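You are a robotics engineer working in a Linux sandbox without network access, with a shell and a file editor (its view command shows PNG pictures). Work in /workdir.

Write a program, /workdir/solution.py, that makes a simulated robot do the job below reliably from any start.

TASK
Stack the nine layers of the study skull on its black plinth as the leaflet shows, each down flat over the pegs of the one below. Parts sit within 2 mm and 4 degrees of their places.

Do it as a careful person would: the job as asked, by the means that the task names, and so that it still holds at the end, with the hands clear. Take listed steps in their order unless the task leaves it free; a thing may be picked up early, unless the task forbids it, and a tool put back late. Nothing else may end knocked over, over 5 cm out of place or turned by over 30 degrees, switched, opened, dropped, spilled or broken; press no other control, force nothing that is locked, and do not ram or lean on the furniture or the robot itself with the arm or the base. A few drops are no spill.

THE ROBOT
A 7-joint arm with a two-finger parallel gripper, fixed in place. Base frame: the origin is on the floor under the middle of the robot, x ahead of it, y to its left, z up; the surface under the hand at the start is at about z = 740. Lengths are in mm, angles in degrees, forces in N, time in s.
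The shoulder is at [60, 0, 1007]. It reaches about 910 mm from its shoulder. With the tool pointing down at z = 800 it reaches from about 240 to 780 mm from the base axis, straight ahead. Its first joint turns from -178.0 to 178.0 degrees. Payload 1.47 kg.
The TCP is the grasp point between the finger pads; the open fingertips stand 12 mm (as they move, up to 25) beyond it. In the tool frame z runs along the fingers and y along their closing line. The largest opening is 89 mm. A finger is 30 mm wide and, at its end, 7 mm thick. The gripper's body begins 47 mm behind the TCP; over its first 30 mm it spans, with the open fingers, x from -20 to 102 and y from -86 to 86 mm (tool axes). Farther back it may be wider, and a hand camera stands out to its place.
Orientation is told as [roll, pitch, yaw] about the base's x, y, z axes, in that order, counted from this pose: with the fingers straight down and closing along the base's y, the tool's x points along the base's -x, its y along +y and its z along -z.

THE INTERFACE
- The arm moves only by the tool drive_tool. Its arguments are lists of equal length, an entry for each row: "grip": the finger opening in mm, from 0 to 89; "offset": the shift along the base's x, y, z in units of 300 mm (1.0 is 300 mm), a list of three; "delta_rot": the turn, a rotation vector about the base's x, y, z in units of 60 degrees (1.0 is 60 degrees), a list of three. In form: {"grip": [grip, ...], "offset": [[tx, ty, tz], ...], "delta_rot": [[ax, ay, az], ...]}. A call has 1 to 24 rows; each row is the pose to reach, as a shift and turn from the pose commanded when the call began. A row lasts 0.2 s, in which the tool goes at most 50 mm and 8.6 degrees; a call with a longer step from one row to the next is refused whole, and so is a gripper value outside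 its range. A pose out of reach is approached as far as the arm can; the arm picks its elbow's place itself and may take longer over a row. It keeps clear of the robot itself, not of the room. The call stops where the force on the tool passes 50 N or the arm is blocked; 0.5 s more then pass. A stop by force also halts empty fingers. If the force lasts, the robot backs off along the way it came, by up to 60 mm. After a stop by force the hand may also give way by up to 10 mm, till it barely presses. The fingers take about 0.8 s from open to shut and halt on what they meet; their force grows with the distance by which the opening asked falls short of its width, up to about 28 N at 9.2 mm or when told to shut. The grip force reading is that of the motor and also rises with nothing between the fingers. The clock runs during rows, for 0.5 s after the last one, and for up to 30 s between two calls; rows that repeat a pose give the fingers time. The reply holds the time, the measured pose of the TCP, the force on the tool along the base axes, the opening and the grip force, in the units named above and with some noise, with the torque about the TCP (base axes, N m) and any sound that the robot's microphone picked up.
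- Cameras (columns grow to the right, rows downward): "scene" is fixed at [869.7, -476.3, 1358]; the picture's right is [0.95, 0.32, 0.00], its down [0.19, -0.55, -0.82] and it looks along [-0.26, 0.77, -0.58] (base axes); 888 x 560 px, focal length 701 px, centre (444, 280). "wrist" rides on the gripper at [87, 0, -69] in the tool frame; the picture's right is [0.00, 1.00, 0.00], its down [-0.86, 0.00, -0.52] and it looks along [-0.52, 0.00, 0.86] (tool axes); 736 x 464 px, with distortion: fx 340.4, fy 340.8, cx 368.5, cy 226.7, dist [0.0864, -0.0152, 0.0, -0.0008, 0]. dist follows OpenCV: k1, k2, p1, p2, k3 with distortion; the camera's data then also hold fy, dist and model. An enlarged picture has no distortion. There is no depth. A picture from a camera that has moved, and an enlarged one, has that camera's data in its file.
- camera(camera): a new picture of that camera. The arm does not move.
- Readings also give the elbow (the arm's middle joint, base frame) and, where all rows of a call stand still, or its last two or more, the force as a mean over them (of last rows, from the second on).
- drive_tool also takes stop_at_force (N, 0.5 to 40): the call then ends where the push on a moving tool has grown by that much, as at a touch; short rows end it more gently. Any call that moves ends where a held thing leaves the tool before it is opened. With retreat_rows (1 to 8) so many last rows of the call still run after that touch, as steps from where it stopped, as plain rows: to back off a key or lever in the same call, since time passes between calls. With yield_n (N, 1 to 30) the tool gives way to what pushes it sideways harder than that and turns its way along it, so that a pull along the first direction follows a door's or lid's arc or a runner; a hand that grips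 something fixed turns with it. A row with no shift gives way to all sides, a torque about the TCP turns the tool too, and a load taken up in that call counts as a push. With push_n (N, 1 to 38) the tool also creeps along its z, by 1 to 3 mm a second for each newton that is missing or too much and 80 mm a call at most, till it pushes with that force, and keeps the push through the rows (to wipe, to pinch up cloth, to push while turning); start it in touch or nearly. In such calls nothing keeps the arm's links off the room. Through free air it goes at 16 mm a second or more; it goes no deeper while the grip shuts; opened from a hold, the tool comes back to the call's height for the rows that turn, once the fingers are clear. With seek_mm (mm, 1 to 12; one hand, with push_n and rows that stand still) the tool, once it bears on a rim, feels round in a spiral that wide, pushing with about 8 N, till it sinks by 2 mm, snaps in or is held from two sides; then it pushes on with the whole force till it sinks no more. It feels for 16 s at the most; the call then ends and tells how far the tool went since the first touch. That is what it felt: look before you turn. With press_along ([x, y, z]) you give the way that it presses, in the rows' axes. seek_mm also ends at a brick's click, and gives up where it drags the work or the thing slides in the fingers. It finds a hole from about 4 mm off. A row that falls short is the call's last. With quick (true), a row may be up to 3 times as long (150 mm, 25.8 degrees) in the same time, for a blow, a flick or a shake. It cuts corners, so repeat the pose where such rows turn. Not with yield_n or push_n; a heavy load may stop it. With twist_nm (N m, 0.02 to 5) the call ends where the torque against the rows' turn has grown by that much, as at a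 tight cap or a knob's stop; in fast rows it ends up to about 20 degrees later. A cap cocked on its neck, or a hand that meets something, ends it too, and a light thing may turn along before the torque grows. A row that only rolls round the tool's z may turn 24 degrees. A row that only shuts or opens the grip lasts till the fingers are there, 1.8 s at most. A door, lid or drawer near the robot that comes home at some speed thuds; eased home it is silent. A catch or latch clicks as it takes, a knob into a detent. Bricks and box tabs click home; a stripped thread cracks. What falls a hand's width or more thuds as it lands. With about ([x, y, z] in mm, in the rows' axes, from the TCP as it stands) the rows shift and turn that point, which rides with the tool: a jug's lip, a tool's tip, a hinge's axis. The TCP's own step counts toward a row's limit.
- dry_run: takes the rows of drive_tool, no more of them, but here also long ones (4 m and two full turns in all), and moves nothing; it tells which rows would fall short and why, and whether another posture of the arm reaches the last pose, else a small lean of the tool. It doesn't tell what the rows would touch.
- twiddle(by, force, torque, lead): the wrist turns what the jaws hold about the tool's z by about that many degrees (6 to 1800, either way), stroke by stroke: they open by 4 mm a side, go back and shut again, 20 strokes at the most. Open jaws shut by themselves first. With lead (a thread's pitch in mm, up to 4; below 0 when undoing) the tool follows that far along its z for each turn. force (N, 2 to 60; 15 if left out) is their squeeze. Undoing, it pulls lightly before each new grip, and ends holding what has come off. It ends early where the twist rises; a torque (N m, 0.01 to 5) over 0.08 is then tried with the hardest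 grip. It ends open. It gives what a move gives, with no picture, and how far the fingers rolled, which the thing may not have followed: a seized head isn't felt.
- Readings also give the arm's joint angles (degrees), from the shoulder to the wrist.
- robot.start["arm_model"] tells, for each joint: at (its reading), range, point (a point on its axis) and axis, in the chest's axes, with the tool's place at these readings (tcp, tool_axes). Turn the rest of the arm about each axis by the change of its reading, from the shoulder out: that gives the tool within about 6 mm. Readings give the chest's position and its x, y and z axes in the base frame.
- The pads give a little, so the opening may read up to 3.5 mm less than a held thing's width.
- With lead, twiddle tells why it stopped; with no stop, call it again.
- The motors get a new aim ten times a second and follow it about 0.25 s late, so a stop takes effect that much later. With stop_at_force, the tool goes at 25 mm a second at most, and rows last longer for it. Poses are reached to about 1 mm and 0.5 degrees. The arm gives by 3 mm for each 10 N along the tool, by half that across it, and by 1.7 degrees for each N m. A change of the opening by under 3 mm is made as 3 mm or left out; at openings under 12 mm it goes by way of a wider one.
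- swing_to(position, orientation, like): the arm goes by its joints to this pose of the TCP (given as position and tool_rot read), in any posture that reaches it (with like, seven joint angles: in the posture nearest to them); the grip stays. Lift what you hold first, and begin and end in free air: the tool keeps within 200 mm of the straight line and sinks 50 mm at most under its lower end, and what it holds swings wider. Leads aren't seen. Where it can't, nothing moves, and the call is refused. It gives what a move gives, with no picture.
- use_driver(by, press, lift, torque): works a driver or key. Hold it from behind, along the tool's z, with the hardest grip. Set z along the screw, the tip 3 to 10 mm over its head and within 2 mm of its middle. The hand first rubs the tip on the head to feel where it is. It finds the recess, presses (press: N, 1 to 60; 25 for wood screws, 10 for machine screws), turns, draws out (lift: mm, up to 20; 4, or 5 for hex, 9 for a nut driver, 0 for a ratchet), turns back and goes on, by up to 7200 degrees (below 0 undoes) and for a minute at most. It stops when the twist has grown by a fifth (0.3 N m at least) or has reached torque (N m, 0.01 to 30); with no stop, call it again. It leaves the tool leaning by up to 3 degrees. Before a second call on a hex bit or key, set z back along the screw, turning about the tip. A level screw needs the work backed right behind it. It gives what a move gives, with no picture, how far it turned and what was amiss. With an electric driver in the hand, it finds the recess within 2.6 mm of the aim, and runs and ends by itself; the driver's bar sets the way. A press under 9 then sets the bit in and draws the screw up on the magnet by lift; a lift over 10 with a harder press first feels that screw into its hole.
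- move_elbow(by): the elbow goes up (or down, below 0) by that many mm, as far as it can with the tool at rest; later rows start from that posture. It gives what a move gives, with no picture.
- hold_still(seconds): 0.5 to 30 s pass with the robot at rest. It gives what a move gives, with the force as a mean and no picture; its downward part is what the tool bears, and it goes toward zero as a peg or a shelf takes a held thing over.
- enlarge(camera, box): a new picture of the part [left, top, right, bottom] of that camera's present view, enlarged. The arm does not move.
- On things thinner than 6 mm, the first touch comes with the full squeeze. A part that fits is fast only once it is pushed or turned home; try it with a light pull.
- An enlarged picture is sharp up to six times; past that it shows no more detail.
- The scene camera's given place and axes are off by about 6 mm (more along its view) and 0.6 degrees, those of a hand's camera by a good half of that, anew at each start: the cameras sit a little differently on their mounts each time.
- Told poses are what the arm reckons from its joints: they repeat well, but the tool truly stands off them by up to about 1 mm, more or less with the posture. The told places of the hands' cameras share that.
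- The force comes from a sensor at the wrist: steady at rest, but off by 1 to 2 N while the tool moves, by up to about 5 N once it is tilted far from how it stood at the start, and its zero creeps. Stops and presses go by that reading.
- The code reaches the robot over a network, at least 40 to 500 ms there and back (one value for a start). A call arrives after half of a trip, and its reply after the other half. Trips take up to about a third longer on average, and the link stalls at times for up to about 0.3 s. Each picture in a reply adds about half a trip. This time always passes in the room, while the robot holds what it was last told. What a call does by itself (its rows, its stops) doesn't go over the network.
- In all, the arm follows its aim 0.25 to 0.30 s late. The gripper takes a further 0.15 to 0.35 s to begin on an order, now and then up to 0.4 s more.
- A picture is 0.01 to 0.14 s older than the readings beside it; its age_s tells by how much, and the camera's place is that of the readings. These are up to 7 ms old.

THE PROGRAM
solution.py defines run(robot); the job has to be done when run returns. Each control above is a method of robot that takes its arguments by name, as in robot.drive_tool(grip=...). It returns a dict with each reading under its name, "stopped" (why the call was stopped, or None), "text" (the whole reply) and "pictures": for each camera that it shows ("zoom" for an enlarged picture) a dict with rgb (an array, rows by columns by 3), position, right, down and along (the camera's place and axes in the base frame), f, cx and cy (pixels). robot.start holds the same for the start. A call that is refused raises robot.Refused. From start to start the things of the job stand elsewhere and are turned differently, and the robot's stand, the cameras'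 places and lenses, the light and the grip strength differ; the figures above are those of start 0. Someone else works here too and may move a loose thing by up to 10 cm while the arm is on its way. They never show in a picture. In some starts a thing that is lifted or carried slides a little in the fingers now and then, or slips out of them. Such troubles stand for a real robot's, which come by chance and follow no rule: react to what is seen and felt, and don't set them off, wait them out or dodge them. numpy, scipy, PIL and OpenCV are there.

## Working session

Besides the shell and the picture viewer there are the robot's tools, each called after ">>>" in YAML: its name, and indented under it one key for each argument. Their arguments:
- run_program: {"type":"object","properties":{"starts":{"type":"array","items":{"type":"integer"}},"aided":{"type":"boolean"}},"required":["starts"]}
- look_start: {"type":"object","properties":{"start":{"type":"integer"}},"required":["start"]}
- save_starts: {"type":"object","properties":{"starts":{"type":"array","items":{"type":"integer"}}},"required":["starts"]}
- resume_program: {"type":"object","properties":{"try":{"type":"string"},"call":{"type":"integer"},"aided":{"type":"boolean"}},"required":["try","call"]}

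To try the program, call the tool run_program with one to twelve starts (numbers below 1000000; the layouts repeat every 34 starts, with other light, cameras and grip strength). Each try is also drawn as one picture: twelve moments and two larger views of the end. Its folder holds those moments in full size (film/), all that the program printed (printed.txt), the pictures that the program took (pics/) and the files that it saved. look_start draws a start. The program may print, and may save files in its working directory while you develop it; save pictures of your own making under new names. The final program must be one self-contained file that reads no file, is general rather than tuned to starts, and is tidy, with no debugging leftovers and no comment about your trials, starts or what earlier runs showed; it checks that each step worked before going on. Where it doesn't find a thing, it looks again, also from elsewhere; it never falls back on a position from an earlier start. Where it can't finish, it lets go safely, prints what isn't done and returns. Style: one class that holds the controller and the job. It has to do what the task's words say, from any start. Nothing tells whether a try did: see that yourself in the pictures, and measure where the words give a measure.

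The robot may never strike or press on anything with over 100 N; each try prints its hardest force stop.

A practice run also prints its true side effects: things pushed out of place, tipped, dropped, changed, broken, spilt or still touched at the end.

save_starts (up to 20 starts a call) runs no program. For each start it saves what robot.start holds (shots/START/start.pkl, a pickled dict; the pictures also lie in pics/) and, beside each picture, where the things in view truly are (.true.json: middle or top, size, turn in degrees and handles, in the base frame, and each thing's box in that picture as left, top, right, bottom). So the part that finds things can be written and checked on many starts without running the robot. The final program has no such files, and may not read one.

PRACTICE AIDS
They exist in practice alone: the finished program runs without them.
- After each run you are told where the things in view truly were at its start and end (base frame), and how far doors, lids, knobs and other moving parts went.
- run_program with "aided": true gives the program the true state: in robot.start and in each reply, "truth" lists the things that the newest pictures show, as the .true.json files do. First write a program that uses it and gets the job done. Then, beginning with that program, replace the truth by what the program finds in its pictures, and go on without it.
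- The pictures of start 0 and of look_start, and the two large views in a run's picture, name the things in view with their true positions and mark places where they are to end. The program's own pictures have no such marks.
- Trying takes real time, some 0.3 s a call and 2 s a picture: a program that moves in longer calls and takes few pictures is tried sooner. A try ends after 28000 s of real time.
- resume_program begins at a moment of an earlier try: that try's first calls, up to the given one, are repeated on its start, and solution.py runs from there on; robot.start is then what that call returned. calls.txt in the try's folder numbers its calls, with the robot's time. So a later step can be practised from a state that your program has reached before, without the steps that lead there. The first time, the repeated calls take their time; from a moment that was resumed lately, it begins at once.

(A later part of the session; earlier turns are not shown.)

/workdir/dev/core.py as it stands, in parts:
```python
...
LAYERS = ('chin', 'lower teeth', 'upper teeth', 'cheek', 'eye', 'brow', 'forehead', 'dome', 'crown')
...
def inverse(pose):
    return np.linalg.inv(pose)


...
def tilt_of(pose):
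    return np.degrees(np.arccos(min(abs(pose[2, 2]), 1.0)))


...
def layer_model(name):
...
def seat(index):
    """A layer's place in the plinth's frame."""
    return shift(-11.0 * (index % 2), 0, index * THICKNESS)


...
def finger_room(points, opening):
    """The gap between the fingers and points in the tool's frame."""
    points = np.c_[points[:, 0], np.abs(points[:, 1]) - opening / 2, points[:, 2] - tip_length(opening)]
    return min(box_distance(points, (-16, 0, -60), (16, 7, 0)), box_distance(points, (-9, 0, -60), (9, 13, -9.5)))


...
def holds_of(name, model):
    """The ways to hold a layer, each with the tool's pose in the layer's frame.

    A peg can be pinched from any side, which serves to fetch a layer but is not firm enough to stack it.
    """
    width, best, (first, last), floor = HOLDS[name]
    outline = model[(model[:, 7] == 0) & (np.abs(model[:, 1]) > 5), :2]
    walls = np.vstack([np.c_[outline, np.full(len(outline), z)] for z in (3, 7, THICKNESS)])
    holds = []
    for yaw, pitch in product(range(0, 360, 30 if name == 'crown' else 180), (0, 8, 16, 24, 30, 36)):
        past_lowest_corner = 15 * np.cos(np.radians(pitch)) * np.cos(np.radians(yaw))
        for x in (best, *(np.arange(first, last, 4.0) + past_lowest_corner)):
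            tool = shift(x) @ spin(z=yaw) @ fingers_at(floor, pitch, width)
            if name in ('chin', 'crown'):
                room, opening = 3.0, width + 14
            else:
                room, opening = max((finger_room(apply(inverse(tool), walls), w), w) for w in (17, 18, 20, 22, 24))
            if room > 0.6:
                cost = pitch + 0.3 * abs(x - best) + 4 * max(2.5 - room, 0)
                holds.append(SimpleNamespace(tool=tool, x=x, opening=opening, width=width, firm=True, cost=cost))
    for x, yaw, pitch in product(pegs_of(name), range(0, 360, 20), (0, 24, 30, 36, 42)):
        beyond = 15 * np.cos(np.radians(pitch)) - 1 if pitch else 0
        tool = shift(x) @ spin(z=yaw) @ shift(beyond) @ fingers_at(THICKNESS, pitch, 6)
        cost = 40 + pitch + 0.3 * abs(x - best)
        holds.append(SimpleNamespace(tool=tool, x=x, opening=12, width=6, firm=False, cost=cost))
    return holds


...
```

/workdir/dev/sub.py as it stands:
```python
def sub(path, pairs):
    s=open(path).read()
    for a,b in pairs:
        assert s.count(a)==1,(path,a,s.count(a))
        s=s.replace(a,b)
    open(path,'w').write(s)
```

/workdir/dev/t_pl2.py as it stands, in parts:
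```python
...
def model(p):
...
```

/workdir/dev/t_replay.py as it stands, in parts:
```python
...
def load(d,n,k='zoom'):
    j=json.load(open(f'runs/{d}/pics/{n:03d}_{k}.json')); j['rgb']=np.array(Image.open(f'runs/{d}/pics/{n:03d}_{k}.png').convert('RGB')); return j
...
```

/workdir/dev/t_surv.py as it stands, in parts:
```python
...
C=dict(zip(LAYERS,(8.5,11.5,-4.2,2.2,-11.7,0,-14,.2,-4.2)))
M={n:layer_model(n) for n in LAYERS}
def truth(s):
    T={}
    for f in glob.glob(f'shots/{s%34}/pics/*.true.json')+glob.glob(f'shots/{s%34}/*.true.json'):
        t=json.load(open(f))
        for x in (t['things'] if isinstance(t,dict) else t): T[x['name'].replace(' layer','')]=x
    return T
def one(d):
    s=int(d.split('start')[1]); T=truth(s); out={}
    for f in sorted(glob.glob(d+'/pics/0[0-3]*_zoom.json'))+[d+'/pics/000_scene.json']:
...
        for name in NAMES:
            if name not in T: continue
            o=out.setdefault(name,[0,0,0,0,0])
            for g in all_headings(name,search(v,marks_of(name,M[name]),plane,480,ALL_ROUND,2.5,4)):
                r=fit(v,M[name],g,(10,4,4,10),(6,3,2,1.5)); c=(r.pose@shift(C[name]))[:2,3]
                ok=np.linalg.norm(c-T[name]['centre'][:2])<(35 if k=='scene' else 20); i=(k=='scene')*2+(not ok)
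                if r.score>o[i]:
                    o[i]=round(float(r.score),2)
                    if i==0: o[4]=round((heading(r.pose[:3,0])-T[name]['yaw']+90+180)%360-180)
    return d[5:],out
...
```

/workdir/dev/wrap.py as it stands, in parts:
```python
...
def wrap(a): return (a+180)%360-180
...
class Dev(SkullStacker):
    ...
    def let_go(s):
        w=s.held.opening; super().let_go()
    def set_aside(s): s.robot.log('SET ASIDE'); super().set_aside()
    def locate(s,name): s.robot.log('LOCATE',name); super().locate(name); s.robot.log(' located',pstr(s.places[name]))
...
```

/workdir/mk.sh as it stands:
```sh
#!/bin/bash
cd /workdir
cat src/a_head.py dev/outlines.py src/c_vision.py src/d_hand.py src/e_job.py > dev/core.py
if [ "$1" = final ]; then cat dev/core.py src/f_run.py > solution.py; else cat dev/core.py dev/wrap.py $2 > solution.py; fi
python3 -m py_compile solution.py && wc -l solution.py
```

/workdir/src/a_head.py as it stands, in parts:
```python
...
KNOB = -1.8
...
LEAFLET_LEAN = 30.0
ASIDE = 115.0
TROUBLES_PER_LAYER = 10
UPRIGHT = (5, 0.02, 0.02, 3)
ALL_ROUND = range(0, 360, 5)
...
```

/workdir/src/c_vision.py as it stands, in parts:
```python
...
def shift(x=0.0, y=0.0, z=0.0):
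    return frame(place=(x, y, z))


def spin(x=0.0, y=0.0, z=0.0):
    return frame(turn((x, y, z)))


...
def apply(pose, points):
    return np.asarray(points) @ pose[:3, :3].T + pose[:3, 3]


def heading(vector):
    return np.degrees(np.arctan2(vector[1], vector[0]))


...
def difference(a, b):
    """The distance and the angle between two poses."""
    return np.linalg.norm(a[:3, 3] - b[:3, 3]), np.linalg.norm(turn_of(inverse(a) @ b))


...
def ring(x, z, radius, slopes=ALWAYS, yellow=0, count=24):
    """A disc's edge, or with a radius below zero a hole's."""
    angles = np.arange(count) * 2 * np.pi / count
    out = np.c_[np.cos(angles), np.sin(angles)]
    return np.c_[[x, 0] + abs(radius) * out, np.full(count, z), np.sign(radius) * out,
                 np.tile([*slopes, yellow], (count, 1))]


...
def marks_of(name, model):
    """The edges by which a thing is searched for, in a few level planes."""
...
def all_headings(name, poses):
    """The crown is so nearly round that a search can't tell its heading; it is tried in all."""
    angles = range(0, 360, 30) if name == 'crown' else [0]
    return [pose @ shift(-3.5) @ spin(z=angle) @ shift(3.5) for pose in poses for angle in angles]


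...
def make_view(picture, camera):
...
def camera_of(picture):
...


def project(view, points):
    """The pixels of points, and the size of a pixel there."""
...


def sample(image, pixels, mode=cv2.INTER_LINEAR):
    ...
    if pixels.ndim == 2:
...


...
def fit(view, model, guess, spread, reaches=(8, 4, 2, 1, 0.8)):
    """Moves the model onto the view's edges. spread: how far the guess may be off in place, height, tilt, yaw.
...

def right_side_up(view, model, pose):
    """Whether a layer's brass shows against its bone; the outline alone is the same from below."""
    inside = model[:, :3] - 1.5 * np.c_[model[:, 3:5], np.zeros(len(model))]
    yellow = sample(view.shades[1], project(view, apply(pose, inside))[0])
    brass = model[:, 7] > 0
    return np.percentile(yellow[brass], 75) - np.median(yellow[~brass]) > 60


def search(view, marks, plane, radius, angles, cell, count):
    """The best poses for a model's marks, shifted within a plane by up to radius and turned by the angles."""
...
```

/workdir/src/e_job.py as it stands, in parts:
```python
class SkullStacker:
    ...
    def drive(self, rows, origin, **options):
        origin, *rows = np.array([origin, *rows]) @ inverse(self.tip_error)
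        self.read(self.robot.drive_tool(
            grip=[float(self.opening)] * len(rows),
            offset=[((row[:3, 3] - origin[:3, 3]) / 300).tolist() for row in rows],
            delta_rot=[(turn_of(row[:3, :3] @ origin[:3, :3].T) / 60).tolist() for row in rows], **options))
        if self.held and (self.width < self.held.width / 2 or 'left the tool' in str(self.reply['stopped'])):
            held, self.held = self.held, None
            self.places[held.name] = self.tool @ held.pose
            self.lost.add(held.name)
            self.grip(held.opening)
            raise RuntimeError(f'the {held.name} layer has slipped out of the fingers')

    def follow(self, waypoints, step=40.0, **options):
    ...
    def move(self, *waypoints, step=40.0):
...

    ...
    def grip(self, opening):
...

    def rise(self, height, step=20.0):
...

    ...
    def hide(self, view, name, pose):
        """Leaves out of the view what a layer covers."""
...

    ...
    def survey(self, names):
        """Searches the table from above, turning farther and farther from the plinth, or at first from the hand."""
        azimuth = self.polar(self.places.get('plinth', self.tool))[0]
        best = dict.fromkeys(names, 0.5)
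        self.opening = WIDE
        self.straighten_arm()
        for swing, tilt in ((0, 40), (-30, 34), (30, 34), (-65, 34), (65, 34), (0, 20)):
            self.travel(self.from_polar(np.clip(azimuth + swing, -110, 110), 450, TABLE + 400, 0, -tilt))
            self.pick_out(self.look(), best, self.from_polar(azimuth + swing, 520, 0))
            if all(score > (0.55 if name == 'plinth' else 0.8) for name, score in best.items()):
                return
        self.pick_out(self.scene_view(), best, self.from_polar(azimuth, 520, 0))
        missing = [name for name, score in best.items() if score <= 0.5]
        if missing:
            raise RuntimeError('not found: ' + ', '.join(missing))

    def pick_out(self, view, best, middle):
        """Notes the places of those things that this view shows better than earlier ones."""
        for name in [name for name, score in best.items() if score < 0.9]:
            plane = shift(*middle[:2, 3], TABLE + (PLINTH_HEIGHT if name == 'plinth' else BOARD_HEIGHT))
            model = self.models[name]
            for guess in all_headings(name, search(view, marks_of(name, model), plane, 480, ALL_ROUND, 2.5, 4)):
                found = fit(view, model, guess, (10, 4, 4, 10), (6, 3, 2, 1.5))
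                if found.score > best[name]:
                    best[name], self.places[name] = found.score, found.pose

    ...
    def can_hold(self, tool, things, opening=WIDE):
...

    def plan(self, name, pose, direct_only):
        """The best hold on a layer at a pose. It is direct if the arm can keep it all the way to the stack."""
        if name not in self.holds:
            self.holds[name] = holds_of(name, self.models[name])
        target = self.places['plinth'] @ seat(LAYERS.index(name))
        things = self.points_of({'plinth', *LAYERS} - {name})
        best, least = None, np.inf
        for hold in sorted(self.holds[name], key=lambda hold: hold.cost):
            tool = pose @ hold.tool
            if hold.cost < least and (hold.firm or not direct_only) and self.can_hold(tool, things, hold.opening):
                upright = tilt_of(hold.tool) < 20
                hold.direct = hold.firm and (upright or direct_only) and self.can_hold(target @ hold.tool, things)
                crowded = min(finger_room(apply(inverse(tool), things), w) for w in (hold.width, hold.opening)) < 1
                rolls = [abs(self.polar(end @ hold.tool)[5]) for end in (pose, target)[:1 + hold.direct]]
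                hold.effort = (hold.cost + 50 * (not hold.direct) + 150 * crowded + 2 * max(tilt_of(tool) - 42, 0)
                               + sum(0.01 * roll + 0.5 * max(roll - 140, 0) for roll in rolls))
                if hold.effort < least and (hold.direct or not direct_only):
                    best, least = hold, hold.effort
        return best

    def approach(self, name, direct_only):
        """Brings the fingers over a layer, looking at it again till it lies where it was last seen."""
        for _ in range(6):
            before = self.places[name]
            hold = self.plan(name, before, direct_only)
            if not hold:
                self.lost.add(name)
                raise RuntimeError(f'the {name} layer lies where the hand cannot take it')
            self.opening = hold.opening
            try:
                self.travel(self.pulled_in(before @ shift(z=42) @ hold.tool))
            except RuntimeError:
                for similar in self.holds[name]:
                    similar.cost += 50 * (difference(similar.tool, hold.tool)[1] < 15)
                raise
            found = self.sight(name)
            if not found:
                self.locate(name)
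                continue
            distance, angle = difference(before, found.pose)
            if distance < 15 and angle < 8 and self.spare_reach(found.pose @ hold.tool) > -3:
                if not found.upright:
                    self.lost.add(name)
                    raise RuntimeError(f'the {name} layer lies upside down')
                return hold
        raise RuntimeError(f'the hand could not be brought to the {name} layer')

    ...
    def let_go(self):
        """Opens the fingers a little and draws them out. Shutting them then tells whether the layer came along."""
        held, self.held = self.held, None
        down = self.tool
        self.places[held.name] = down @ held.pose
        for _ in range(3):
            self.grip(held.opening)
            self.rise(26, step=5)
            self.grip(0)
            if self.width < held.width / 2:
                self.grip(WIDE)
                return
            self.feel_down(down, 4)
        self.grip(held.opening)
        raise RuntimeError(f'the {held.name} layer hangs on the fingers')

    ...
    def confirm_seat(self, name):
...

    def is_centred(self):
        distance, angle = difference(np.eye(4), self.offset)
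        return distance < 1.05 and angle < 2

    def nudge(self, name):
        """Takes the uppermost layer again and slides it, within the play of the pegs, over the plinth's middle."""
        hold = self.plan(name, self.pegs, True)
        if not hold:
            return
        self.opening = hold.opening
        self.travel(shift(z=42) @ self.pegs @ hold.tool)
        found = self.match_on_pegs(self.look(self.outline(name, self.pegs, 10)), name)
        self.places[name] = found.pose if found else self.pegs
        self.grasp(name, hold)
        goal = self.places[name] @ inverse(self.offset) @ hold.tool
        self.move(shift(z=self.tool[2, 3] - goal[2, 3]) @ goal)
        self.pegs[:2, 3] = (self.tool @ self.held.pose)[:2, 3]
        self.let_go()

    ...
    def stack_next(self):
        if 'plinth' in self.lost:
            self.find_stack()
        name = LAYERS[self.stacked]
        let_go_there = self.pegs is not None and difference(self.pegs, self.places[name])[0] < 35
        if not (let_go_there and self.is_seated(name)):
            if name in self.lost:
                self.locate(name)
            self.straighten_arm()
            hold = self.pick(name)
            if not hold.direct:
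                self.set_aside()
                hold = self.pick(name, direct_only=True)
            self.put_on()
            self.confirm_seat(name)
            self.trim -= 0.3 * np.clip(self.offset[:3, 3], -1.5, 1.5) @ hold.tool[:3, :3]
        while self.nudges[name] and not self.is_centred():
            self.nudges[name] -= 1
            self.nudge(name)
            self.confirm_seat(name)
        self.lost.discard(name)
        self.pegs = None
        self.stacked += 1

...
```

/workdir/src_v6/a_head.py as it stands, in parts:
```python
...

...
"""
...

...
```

```bash
cd /workdir && cat > dev/t_surv2.py <<'E'
import sys
sys.argv+=['crown']
sys.path.insert(0,'dev')
from t_surv import *
def one(d):
    s=int(d.split('start')[1]); T=truth(s); out=[]; name='crown'; model=M[name]
    for f in sorted(glob.glob(d+'/pics/0[0-3]*_zoom.json')+glob.glob(d+'/pics/3[56]*_zoom.json'))+[d+'/pics/000_scene.json']:
        j=json.load(open(f)); k=f.split('_')[-1][:-5]
        if j['position'][2]<1200: continue
        j=load(d[5:],int(f.split('/')[-1][:3]),k); v=make_view(j,camera_of(j))
        p=T['skull plinth']['centre'] if k=='scene' else j['position']
        a=heading(np.array(p)-[60,0,0]); plane=shift(60)@spin(z=a)@shift(520,0,748)@spin(z=-a)
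        for g in search(v,marks_of(name,M[name]),plane,480,ALL_ROUND,2.5,4):
            r=max((fit(v,M[name],h,(10,4,4,10),(6,3,2,1.5)) for h in all_headings(name,[g])),key=lambda r:r.score); c=(r.pose@shift(C[name]))[:2,3]
            ok=np.linalg.norm(c-T[name]['centre'][:2])<(25 if k=='scene' else 12)
            if r.score>.5:
                inside = model[:, :3] - 1.5 * np.c_[model[:, 3:5], np.zeros(len(model))]
                y = sample(v.shades[1], project(v, apply(r.pose, inside))[0]); b=model[:,7]>0
                kn=sample(v.shades[1], project(v, apply(r.pose, ring(KNOB,24,4.5)[:,:3]))[0])
                near=min(T,key=lambda n:np.linalg.norm(c-T[n]['centre'][:2]) if 'centre' in T[n] else 1e9)
                out.append((ok,k,r.score,np.percentile(y[b],75)-np.median(y[~b]),np.median(y[b])-np.median(y[~b]),np.median(kn)-np.median(y[~b]),near))
    return out
if __name__=='__main__':
    with Pool(2) as p: R=sum(p.map(one,sorted(glob.glob(sys.argv[1]))),[])
    for ok in (True,False):
        for k in ('zoom','scene'):
            A=np.array([r[2:6] for r in R if r[0]==ok and r[1]==k]); print(ok,k,len(A)); print(np.percentile(A,[0,5,25,50,75,95,100],axis=0).T.round(2))
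    print([(r[1],round(r[2],2),round(r[3]),round(r[4]),round(r[5]),r[6]) for r in R if not r[0] and r[3]>60])
E
time python3 dev/t_surv2.py 'runs/02[78]_*'
```

```text
True zoom 78
[[  0.5    0.61   0.85   0.9    0.99   1.     1.  ]
 [ -0.75  65.68 103.01 121.47 131.41 143.31 146.56]
 [ -4.99  31.05  91.75 107.13 118.6  129.36 137.11]
 [-13.34  34.87 101.62 119.34 130.58 142.54 145.62]]
True scene 19
[[  0.82   0.87   0.93   0.98   0.99   1.     1.  ]
 [ 86.8  107.54 118.38 121.07 126.54 142.15 142.58]
 [ 72.41  88.93 101.34 108.84 113.37 125.77 128.08]
 [ 76.08 101.32 111.64 118.89 122.57 135.91 139.25]]
False zoom 78
[[  0.5    0.51   0.52   0.55   0.59   0.66   0.7 ]
 [-18.57  -4.74   2.23   4.63  10.09  22.73  31.74]
 [-18.76  -5.33   0.12   3.49   5.18  10.14  16.03]
 [-18.82  -5.12   0.1    3.46   5.21   9.99  16.99]]
False scene 47
[[ 5.0000e-01  5.2000e-01  5.5000e-01  5.8000e-01  6.4000e-01  7.2000e-01
   9.6000e-01]
 [-7.3600e+00 -3.0000e-02  2.7800e+00  7.8700e+00  1.9770e+01  5.1010e+01
   1.1185e+02]
 [-1.6010e+01 -5.9800e+00  1.7400e+00  6.3600e+00  1.2020e+01  3.1340e+01
   9.3970e+01]
 [-2.9290e+01 -1.0270e+01  1.9100e+00  6.3400e+00  1.1040e+01  3.9540e+01
   1.0856e+02]]
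[('scene', np.float64(0.96), 112, 94, 109, 'crown')]
real	0m51.674s
user	1m39.573s
sys	0m0.632s
```

```bash
cd /workdir && python3 - <<'E'
import sys
sys.path.insert(0,'dev')
from sub import sub
sub('src/c_vision.py',[('''def right_side_up(view, model, pose):
    """Whether a layer's brass shows against its bone; the outline alone is the same from below."""''',
'''def shows_brass(view, model, pose):
    """Whether a layer's pegs or knob show against its bone, as they do when it lies right side up."""''')])
sub('src/e_job.py',[('right_side_up(','shows_brass('),
('''        best = dict.fromkeys(names, 0.5)
''','''        least = {name: 0.5 if name == 'plinth' else 0.65 for name in names}
        best = dict(least)
'''),
('''[name for name, score in best.items() if score <= 0.5]''','''[name for name in names if best[name] == least[name]]'''),
('''                if found.score > best[name]:
''','''                if found.score > best[name] and (name != 'crown' or shows_brass(view, model, found.pose)):
'''),
])
E
./mk.sh; sed -i "s/if r.score>o\[i\]:/if r.score>o[i] and (name!='crown' or shows_brass(v,M[name],r.pose)):/" dev/t_surv.py; python3 dev/t_surv.py 'runs/02[789]_*' crown,eye,forehead,'lower teeth',chin | sed "s/'//g; s/, /,/g"
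```

```text
1292 solution.py
027_start100 {crown: [0.91,0.18,0.97,0,-2],eye: [0.99,0.57,0.89,0.6,0],forehead: [0.96,0.54,0.72,0.57,1],lower teeth: [0.96,0.3,0.8,0.34,0],chin: [0.92,0.44,0.9,0.5,0]}
027_start101 {crown: [0.99,0.31,0.99,0,0],eye: [1.0,0.52,0.97,0.55,0],forehead: [0.99,0.54,0.95,0.5,0],lower teeth: [0.95,0.31,0.93,0.3,0],chin: [0.95,0.48,0.94,0.33,0]}
027_start102 {crown: [0.89,0.21,0.98,0,-3],eye: [1.0,0.61,0.96,0.6,0],forehead: [0.97,0.54,0.9,0.41,0],lower teeth: [0.95,0.35,0.88,0.31,-1],chin: [0.96,0.47,0.94,0.42,-1]}
027_start103 {crown: [1.0,0.36,0.99,0,-1],eye: [0.98,0.64,0.95,0.6,-1],forehead: [0.99,0.5,0.96,0.43,-1],lower teeth: [0.96,0.36,0.91,0.3,-1],chin: [0.95,0.35,0.93,0.39,0]}
027_start104 {crown: [0.87,0.25,0,0,-5],eye: [0.97,0.61,0.81,0.63,0],forehead: [0.98,0.56,0,0.5,0],lower teeth: [0.96,0.33,0.94,0.31,1],chin: [0.95,0.36,0.89,0.3,0]}
027_start105 {crown: [1.0,0.31,0.87,0,-1],eye: [1.0,0.58,0.96,0.61,0],forehead: [0.98,0.49,0.94,0.58,0],lower teeth: [0.97,0.35,0.92,0.38,-1],chin: [0.95,0.43,0.81,0.4,0]}
027_start106 {crown: [1.0,0.3,0.99,0,0],eye: [0.99,0.52,0.96,0.52,0],forehead: [1.0,0.55,0.94,0.42,0],lower teeth: [0.97,0.32,0.87,0.33,0],chin: [0.96,0.47,0.95,0.31,0]}
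027_start107 {crown: [1.0,0.26,0.99,0,-1],eye: [0.99,0.52,0.88,0.53,0],forehead: [0.99,0.53,0.93,0.59,-1],lower teeth: [0.96,0.33,0.83,0.43,-1],chin: [0.95,0.36,0.92,0.45,0]}
027_start108 {crown: [0.91,0,0,0,0],eye: [0.99,0.5,0.99,0.56,0],forehead: [0.94,0.57,0.93,0.31,1],lower teeth: [0.96,0.36,0.97,0.39,0],chin: [0.98,0.38,0.95,0.48,0]}
027_start109 {crown: [0.78,0.31,0.82,0,0],eye: [1.0,0.62,0.92,0.59,1],forehead: [0.97,0.57,0,0.44,0],lower teeth: [0.96,0.33,0.83,0.3,1],chin: [0.94,0.47,0.88,0.35,0]}
027_start110 {crown: [1.0,0.27,0.96,0,-2],eye: [0.96,0.58,0.94,0.5,1],forehead: [0.96,0.56,0.92,0.39,1],lower teeth: [0.96,0.33,0.92,0.27,0],chin: [0.95,0.38,0.89,0.34,0]}
027_start111 {crown: [1.0,0.3,0.91,0,-2],eye: [0.99,0.51,0.98,0.61,-1],forehead: [0.99,0.57,0.96,0.34,0],lower teeth: [0.94,0.34,0.95,0.35,-1],chin: [0.94,0.36,0.93,0.44,0]}
028_start214 {crown: [1.0,0.24,1.0,0,0],eye: [1.0,0.62,0.96,0.63,0],forehead: [0.98,0.56,0.95,0.44,0],lower teeth: [0.96,0.36,0.89,0.33,0],chin: [0.9,0.33,0.92,0.39,0]}
028_start215 {crown: [1.0,0.36,0.98,0,-1],eye: [1.0,0.55,0.97,0.5,1],forehead: [0.99,0.54,0,0.42,1],lower teeth: [1.0,0.32,0.85,0.31,0],chin: [0.93,0.43,0.9,0.41,0]}
028_start216 {crown: [0,0.2,0,0,0],eye: [1.0,0.66,0.98,0.58,0],forehead: [0.96,0.57,0,0.5,0],lower teeth: [0.98,0.32,0.95,0.3,0],chin: [0.95,0.38,0.97,0.27,0]}
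028_start217 {crown: [0.9,0.23,0.99,0,0],eye: [0.98,0.62,0.97,0.54,0],forehead: [0.97,0.57,0.89,0.45,0],lower teeth: [0.96,0.33,0.86,0.3,0],chin: [0.97,0.45,0.89,0.27,0]}
028_start218 {crown: [1.0,0.32,1.0,0,-2],eye: [0.99,0.51,1.0,0.65,-1],forehead: [0.98,0.57,0.92,0.52,-1],lower teeth: [0.95,0.33,0.96,0.42,0],chin: [0.93,0.45,0.95,0.35,0]}
028_start219 {crown: [1.0,0,0.99,0,1],eye: [0.99,0.72,0,0.58,1],forehead: [0.99,0.56,0.88,0.45,0],lower teeth: [0.98,0.34,0.82,0.33,0],chin: [0.96,0.38,0.88,0.34,0]}
028_start220 {crown: [1.0,0.29,1.0,0,0],eye: [1.0,0.62,0.96,0.62,0],forehead: [1.0,0.53,0.9,0.44,0],lower teeth: [0.99,0.34,0.85,0.35,0],chin: [0.97,0.49,0.93,0.45,0]}
028_start221 {crown: [0.96,0.27,0.88,0,7],eye: [0.99,0.52,0.96,0.61,0],forehead: [0.97,0.54,0.95,0.5,0],lower teeth: [0.93,0.37,0.92,0.33,0],chin: [0.94,0.44,0.94,0.36,0]}
028_start222 {crown: [1.0,0.14,0.96,0,0],eye: [0.99,0.52,0.95,0.51,0],forehead: [0.99,0.5,0.98,0.46,0],lower teeth: [0.98,0.32,0.92,0.3,0],chin: [0.82,0.39,0.93,0.32,0]}
028_start223 {crown: [0.9,0.16,0.93,0,4],eye: [0.95,0.53,0.95,0.56,0],forehead: [0.98,0.61,0.95,0.56,1],lower teeth: [0.93,0.31,0.94,0.34,0],chin: [0.93,0.47,0.91,0.34,0]}
028_start224 {crown: [1.0,0.43,0,0,1],eye: [0.99,0.6,0.93,0.64,0],forehead: [1.0,0.53,0,0.46,1],lower teeth: [0.97,0.35,0.75,0.33,0],chin: [0.98,0.46,0.89,0.35,0]}
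028_start225 {crown: [0.9,0.27,0.92,0,-2],eye: [0.98,0.49,0.95,0.51,0],forehead: [0.98,0.61,0.92,0.46,-1],lower teeth: [0.95,0.33,0.84,0.3,0],chin: [0.95,0.38,0.91,0.34,0]}
029_start216 {crown: [0,0.24,0,0,0],eye: [1.0,0.67,0.98,0.58,0],forehead: [0.97,0.59,0,0.5,0],lower teeth: [0.98,0.32,0.95,0.3,0],chin: [0.95,0.39,0.97,0.27,0]}
```

```bash
cd /workdir && python3 - <<'E'
import sys
sys.path.insert(0,'dev')
from sub import sub
sub('src/d_hand.py',[('''                room, opening = 3.0, width + 14
            else:
                room, opening = max((finger_room(apply(inverse(tool), walls), w), w) for w in (17, 18, 20, 22, 24))
            if room > 0.6:
                cost = pitch + 0.3 * abs(x - best) + 4 * max(2.5 - room, 0)
''','''                room, opening, wedges = 3.0, width + 14, False
            else:
                around = apply(inverse(tool), walls)
                room, opening = max((finger_room(around, w), w) for w in (17, 18, 20, 22, 24))
                wedges = finger_room(around[np.abs(around[:, 1]) > 7.7], width) < 0.7
            if room > 0.6:
                cost = pitch + 0.3 * abs(x - best) + 4 * max(2.5 - room, 0) + 25 * wedges
'''),
('''    A peg can be pinched from any side, which serves to fetch a layer but is not firm enough to stack it.
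''','''    Upright fingers can wedge between the ends of a short slot, so there they had better lean. A peg can be
    pinched from any side, which serves to fetch a layer but is not firm enough to stack it.
''')])
sub('src/e_job.py',[
('''                if found.score > best[name] and (name != 'crown' or shows_brass(view, model, found.pose)):
                    best[name], self.places[name] = found.score, found.pose
''','''                score = found.score - 0.13 * (name == 'crown' and not shows_brass(view, model, found.pose))
                if score > best[name]:
                    best[name], self.places[name] = score, found.pose
'''),
('''        """Notes the places of those things that this view shows better than earlier ones."""
''','''        """Notes the places of those things that this view shows better than earlier ones."""
        for index in range(self.stacked):
            self.hide(view, LAYERS[index], self.places['plinth'] @ seat(index))
'''),
('''            if hold.cost < least and (hold.firm or not direct_only) and self.can_hold(tool, things, hold.opening):
''','''            if (hold.cost < least and (hold.firm or not direct_only) and self.can_hold(tool, things, hold.opening)
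                    and finger_room(apply(inverse(pose @ shift(z=15) @ hold.tool), things), hold.opening) > 0):
'''),
])
E
./mk.sh; python3 - <<'E'
import sys; sys.path.insert(0,'/workdir/dev')
from core import *
for n in LAYERS[1:8]:
    h=sorted([h for h in holds_of(n,layer_model(n)) if h.firm],key=lambda h:h.cost)
    print(n,len(h),[(round(float(k.x),1),round(tilt_of(k.tool)),round(heading(k.tool[:3,0])),k.opening,round(float(k.cost),1)) for k in h[:(14 if n in('dome','lower teeth') else 3)]])
E
cat dev/t_plan.py
```

```text
1299 solution.py
lower teeth 33 [(-16.5, 0, 180, 18, 5.1), (-16.5, 0, 0, 18, 5.1), (-18.4, 16, 180, 18, 20.6), (-13.6, 16, 0, 18, 20.6), (-21.7, 24, 180, 20, 25.6), (-10.3, 24, 0, 20, 25.9), (-25.7, 24, 180, 20, 27.7), (-6.3, 24, 0, 20, 29.1), (-14.3, 24, 0, 18, 29.1), (-17.0, 0, 0, 18, 31.5), (-11.0, 30, 0, 20, 31.6), (-25.0, 30, 180, 22, 32.5), (-21.0, 30, 180, 20, 32.8), (-7.0, 30, 0, 22, 32.8)]
upper teeth 158 [(-14.0, 0, 0, 20, 0.9), (-14.0, 0, 180, 20, 0.9), (-15.0, 0, 0, 20, 1.2)]
cheek 173 [(-4.0, 0, 0, 22, 0.0), (-4.0, 0, 180, 22, 0.0), (-3.0, 0, 0, 22, 0.3)]
eye 176 [(-12.0, 0, 0, 24, 0.0), (-12.0, 0, 180, 24, 0.0), (-12.0, 0, 180, 24, 0.0)]
brow 158 [(0.0, 0, 0, 24, 0.0), (0.0, 0, 0, 24, 0.0), (0.0, 0, 180, 24, 0.0)]
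forehead 126 [(-14.0, 0, 0, 24, 0.0), (-14.0, 0, 180, 24, 0.0), (-14.0, 0, 180, 24, 0.0)]
dome 34 [(12.4, 16, 0, 18, 19.7), (7.6, 16, 180, 18, 21.3), (3.6, 16, 180, 18, 21.9), (16.4, 16, 0, 18, 23.7), (4.3, 24, 180, 20, 25.5), (15.7, 24, 0, 20, 25.9), (0.3, 24, 180, 20, 26.7), (19.7, 24, 0, 20, 27.2), (11.7, 24, 0, 18, 28.8), (-3.7, 24, 180, 18, 30.8), (9.3, 0, 0, 18, 31.1), (9.3, 0, 180, 18, 31.1), (9.0, 0, 0, 18, 31.8), (15.0, 30, 0, 20, 32.2)]
import sys,time,pickle,json; sys.path[:0]=['/workdir','/workdir/dev']
from t_search import truths
from core import *
LF=pickle.load(open('dev/leaflets.pkl','rb')); holds={}
for s in range(34):
    st=pickle.load(open(f'shots/{s}/start.pkl','rb')); T=truths(json.load(open(f'shots/{s}/pics/000_scene.true.json'))['things'])
    j=SkullStacker(SimpleNamespace(start=st)); j.holds=holds; j.places=dict(T); j.places['leaflet']=LF[s]@shift(float(sys.argv[1]))@spin(y=-60); o=[]
    j.places.setdefault('crown',shift(0,0,0)); j.spots=[j.polar(T[n])[:2] for n in LAYERS if n in T]
    for k,n in enumerate(LAYERS):
        j.stacked=k; j.held=None
        if n not in T: o.append(n+'?'); continue
        t0=time.time(); h=j.plan(n,T[n],False)
        if h is None: o.append(f'{n}:NONE'); continue
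        if not h.direct:
            t=f"{n}:RELAY {'bar' if h.firm else 'PEG'} p{tilt_of(h.tool):.0f} roll{j.polar(T[n]@h.tool)[5]:.0f}"
            j.tool=T[n]@h.tool; j.held=SimpleNamespace(name=n,pose=inverse(h.tool))
            try: P=j.free_place(); t+=f" to r{j.polar(P)[1]:.0f} d{difference(P,T[n])[0]:.0f} turn{difference(P,T[n])[1]:.0f} {time.time()-t0:.1f}s"
            except RuntimeError: t+=' NO PLACE'
            o.append(t)
        elif h.cost>8: o.append(f"{n}:p{tilt_of(h.tool):.0f} c{h.cost:.0f} roll{j.polar(T[n]@h.tool)[5]:.0f},{j.polar(T['plinth']@h.tool)[5]:.0f}")
    print(s,o)
```

```bash
cd /workdir && python3 - <<'E'
import sys
sys.path.insert(0,'dev')
from sub import sub
sub('src/d_hand.py',[('''                room, opening, wedges = 3.0, width + 14, False
            else:
                around = apply(inverse(tool), walls)
                room, opening = max((finger_room(around, w), w) for w in (17, 18, 20, 22, 24))
                wedges = finger_room(around[np.abs(around[:, 1]) > 7.7], width) < 0.7
            if room > 0.6:
''','''                room, opening = 3.0, width + 14
            else:
                room, opening = max((finger_room(apply(inverse(tool), walls), w), w) for w in (17, 18, 20, 22, 24))
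            if room > 0.6:
                wedges = 0 < last - first < 35 and pitch < 16
''')])
sub('src/e_job.py',[
('''        """Opens the fingers a little and draws them out. Shutting them then tells whether the layer came along."""
        held, self.held = self.held, None
        down = self.tool
        self.places[held.name] = down @ held.pose
        for _ in range(3):
            self.grip(held.opening)
            self.rise(26, step=5)
''','''        """Opens the fingers a little and draws them out.

        Shutting them then tells whether the layer came along; if so, it is set back and they are wiggled free.
        """
        held, self.held = self.held, None
        down = self.tool
        self.places[held.name] = down @ held.pose
        for wiggle in (0, 4, -5, 6, -7):
            self.grip(held.opening)
            if wiggle:
                self.move(*(down @ spin(z=share * wiggle) for share in (1, -1, 0.5, 0)))
            self.rise(26, step=5)
'''),
('''        self.grip(held.opening)
        raise RuntimeError(f'the {held.name} layer hangs on the fingers')
''','''        self.held = held
        raise RuntimeError(f'the {held.name} layer hangs on the fingers')
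'''),
('''        self.move(shift(z=self.tool[2, 3] - goal[2, 3]) @ goal)
        self.pegs[:2, 3] = (self.tool @ self.held.pose)[:2, 3]
''','''        self.move(shift(z=self.tool[2, 3] - goal[2, 3]) @ goal)
        self.pegs = self.tool @ self.held.pose
'''),
])
E
./mk.sh; python3 dev/t_plan.py -25 | sed "s/'//g"
```

```text
1303 solution.py
0 [lower teeth:p16 c21 roll-13,19, upper teeth:RELAY bar p36 roll35 to r620 d198 turn5 0.6s, cheek:p16 c16 roll28,19, dome:p16 c21 roll-58,19]
1 [lower teeth:p0 c30 roll-0,-167, upper teeth:RELAY PEG p30 roll-1 to r635 d199 turn81 0.2s, cheek:p8 c11 roll13,13, dome:p16 c20 roll42,13]
2 [lower teeth:p16 c21 roll-3,-19, upper teeth:RELAY bar p8 roll-6 to r558 d230 turn143 0.5s, forehead:p16 c16 roll-39,-19, dome:p0 c31 roll-1,161]
3 [lower teeth:p16 c21 roll-1,99, dome:p16 c20 roll-110,-79]
4 [lower teeth:p16 c21 roll1,-18, upper teeth:p16 c16 roll40,-18, dome:p16 c21 roll84,-19]
5 [lower teeth:RELAY bar p16 roll-2 to r635 d0 turn62 0.5s, upper teeth:RELAY bar p36 roll-9 to r588 d250 turn97 0.4s, cheek:RELAY bar p8 roll30 to r588 d170 turn21 0.4s, dome:p16 c20 roll85,-13]
6 [lower teeth:p16 c21 roll-128,13, dome:p16 c21 roll-35,14]
7 [lower teeth:RELAY PEG p0 roll-149 to r499 d382 turn36 0.3s, upper teeth:RELAY PEG p24 roll1 to r499 d243 turn43 0.3s, dome:p16 c21 roll-22,12]
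8 [lower teeth:p0 c30 roll-0,-153, dome:p16 c21 roll-49,29]
9 [lower teeth:RELAY bar p24 roll17 to r534 d409 turn0 0.2s, upper teeth:p8 c10 roll-21,-71, dome:p16 c21 roll-12,-73]
10 [lower teeth:RELAY bar p24 roll-7 to r435 d414 turn8 0.2s, dome:p16 c20 roll-142,37]
11 [lower teeth:p0 c30 roll-2,-157, dome:p16 c21 roll-25,25]
12 [lower teeth:p16 c21 roll66,39, upper teeth:RELAY bar p24 roll-44 to r510 d468 turn7 0.3s, dome:p16 c21 roll-14,42]
13 [lower teeth:p16 c21 roll-4,-142, upper teeth:p16 c21 roll31,-143, dome:p16 c20 roll110,37]
14 [lower teeth:RELAY PEG p0 roll149 to r497 d400 turn38 0.4s, dome:p16 c21 roll-11,23]
15 [lower teeth:RELAY bar p16 roll-6 to r556 d408 turn3 0.3s, upper teeth:RELAY bar p30 roll54 to r556 d245 turn20 0.2s, dome:p16 c20 roll83,3]
16 [lower teeth:p16 c21 roll-21,103, dome:p16 c20 roll23,101]
17 [lower teeth:p16 c21 roll-5,111, dome:p16 c21 roll-25,114]
18 [lower teeth:p16 c21 roll-24,-12, upper teeth:p16 c16 roll-68,-12, cheek:p8 c9 roll5,-12, forehead:p16 c16 roll-32,-12, dome:p16 c21 roll-30,-13]
19 [lower teeth:RELAY bar p24 roll16 to r657 d0 turn46 0.3s, upper teeth:RELAY PEG p30 roll9 to r588 d235 turn7 0.3s, eye:RELAY bar p0 roll1 to r444 d0 turn59 0.8s, dome:p16 c21 roll128,-2]
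20 [lower teeth:p16 c21 roll-3,21, upper teeth:RELAY bar p30 roll52 to r530 d273 turn23 0.5s, dome:p16 c21 roll-122,22]
21 [lower teeth:p0 c30 roll159,12, upper teeth:RELAY PEG p30 roll-4 to r566 d259 turn16 0.2s, eye:p0 c8 roll-7,-168, dome:p0 c31 roll157,11]
22 [lower teeth:RELAY bar p16 roll5 to r525 d0 turn54 0.4s, upper teeth:RELAY bar p16 roll49 to r564 d198 turn6 0.2s, eye:RELAY bar p0 roll9 to r328 d0 turn69 0.9s, dome:p16 c20 roll-23,6]
23 [lower teeth:p16 c21 roll-33,10, forehead:RELAY bar p0 roll5 to r612 d0 turn55 0.8s, dome:p16 c21 roll-29,11]
24 [lower teeth:RELAY bar p24 roll-15 to r565 d428 turn8 0.2s, upper teeth:RELAY bar p24 roll24 to r565 d248 turn37 0.4s, dome:p16 c21 roll-68,13]
25 [lower teeth:p16 c21 roll-9,15, dome:p0 c31 roll-13,-165]
26 [lower teeth:p16 c21 roll-13,14, upper teeth:p16 c16 roll-57,14, dome:p16 c21 roll131,14]
27 [lower teeth:p0 c30 roll-1,-158, upper teeth:RELAY bar p24 roll35 to r594 d198 turn5 0.4s, dome:p0 c31 roll-19,-159, crown?]
28 [lower teeth:p0 c30 roll-159,5, dome:p16 c21 roll51,6]
29 [lower teeth:p0 c30 roll-88,19, dome:p16 c20 roll138,18]
30 [lower teeth:p16 c21 roll24,24, upper teeth:RELAY PEG p24 roll-0 to r563 d493 turn4 0.3s, dome:p0 c31 roll155,23]
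31 [lower teeth:p16 c21 roll64,37, upper teeth:RELAY PEG p24 roll-8 to r619 d199 turn4 0.2s, dome:p16 c20 roll13,35]
32 [lower teeth:p16 c21 roll27,-72, upper teeth:RELAY PEG p24 roll6 to r498 d516 turn0 0.2s, dome:p16 c20 roll-25,-70]
33 [lower teeth:p16 c21 roll-140,29, forehead:RELAY PEG p24 roll6 to r632 d170 turn11 0.4s, dome:p16 c20 roll-116,28]
```

```bash
cd /workdir && python3 - <<'E'
import sys
sys.path.insert(0,'dev')
from sub import sub
sub('src/e_job.py',[
('''    def approach(self, name, direct_only):
''','''    def shun(self, name, hold):
        """Has the next plan prefer holds from other directions."""
        for similar in self.holds[name]:
            similar.cost += 50 * (difference(similar.tool, hold.tool)[1] < 15)

    def approach(self, name, direct_only):
'''),
('''            except RuntimeError:
                for similar in self.holds[name]:
                    similar.cost += 50 * (difference(similar.tool, hold.tool)[1] < 15)
                raise
''','''            except RuntimeError:
                self.shun(name, hold)
                raise
'''),
('''                if not found.upright:
                    self.lost.add(name)
''','''                if not found.upright:
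                    self.shun(name, hold)
'''),
('''    def is_centred(self):
        distance, angle = difference(np.eye(4), self.offset)
        return distance < 1.05 and angle < 2
''','''    def tolerance_used(self):
        """The offset of the uppermost layer, as a share of what is allowed."""
        return np.divide(difference(np.eye(4), self.offset), TOLERANCE).max()
'''),
('''        while self.nudges[name] and not self.is_centred():
            self.nudges[name] -= 1
            self.nudge(name)
            self.confirm_seat(name)
''','''        while self.nudges[name] and self.tolerance_used() > 0.55:
            self.nudges[name] -= 1
            self.nudge(name)
            self.confirm_seat(name)
        if self.tolerance_used() > 1:
            print(f'The {name} layer lies on its pegs, but could not be brought close enough to its place.')
'''),
])
sub('src/a_head.py',[("ASIDE = 115.0\n","ASIDE = 115.0\nTOLERANCE = (2.0, 4.0)\n")])
sub('dev/wrap.py',[("        w=s.held.opening; super().let_go()\n","        n=s.robot.n; name=s.held.name; super().let_go()\n        if s.robot.n>n+4: print('HANG',name,s.robot.n-n)\n")])
E
./mk.sh
```

```text
1311 solution.py
```

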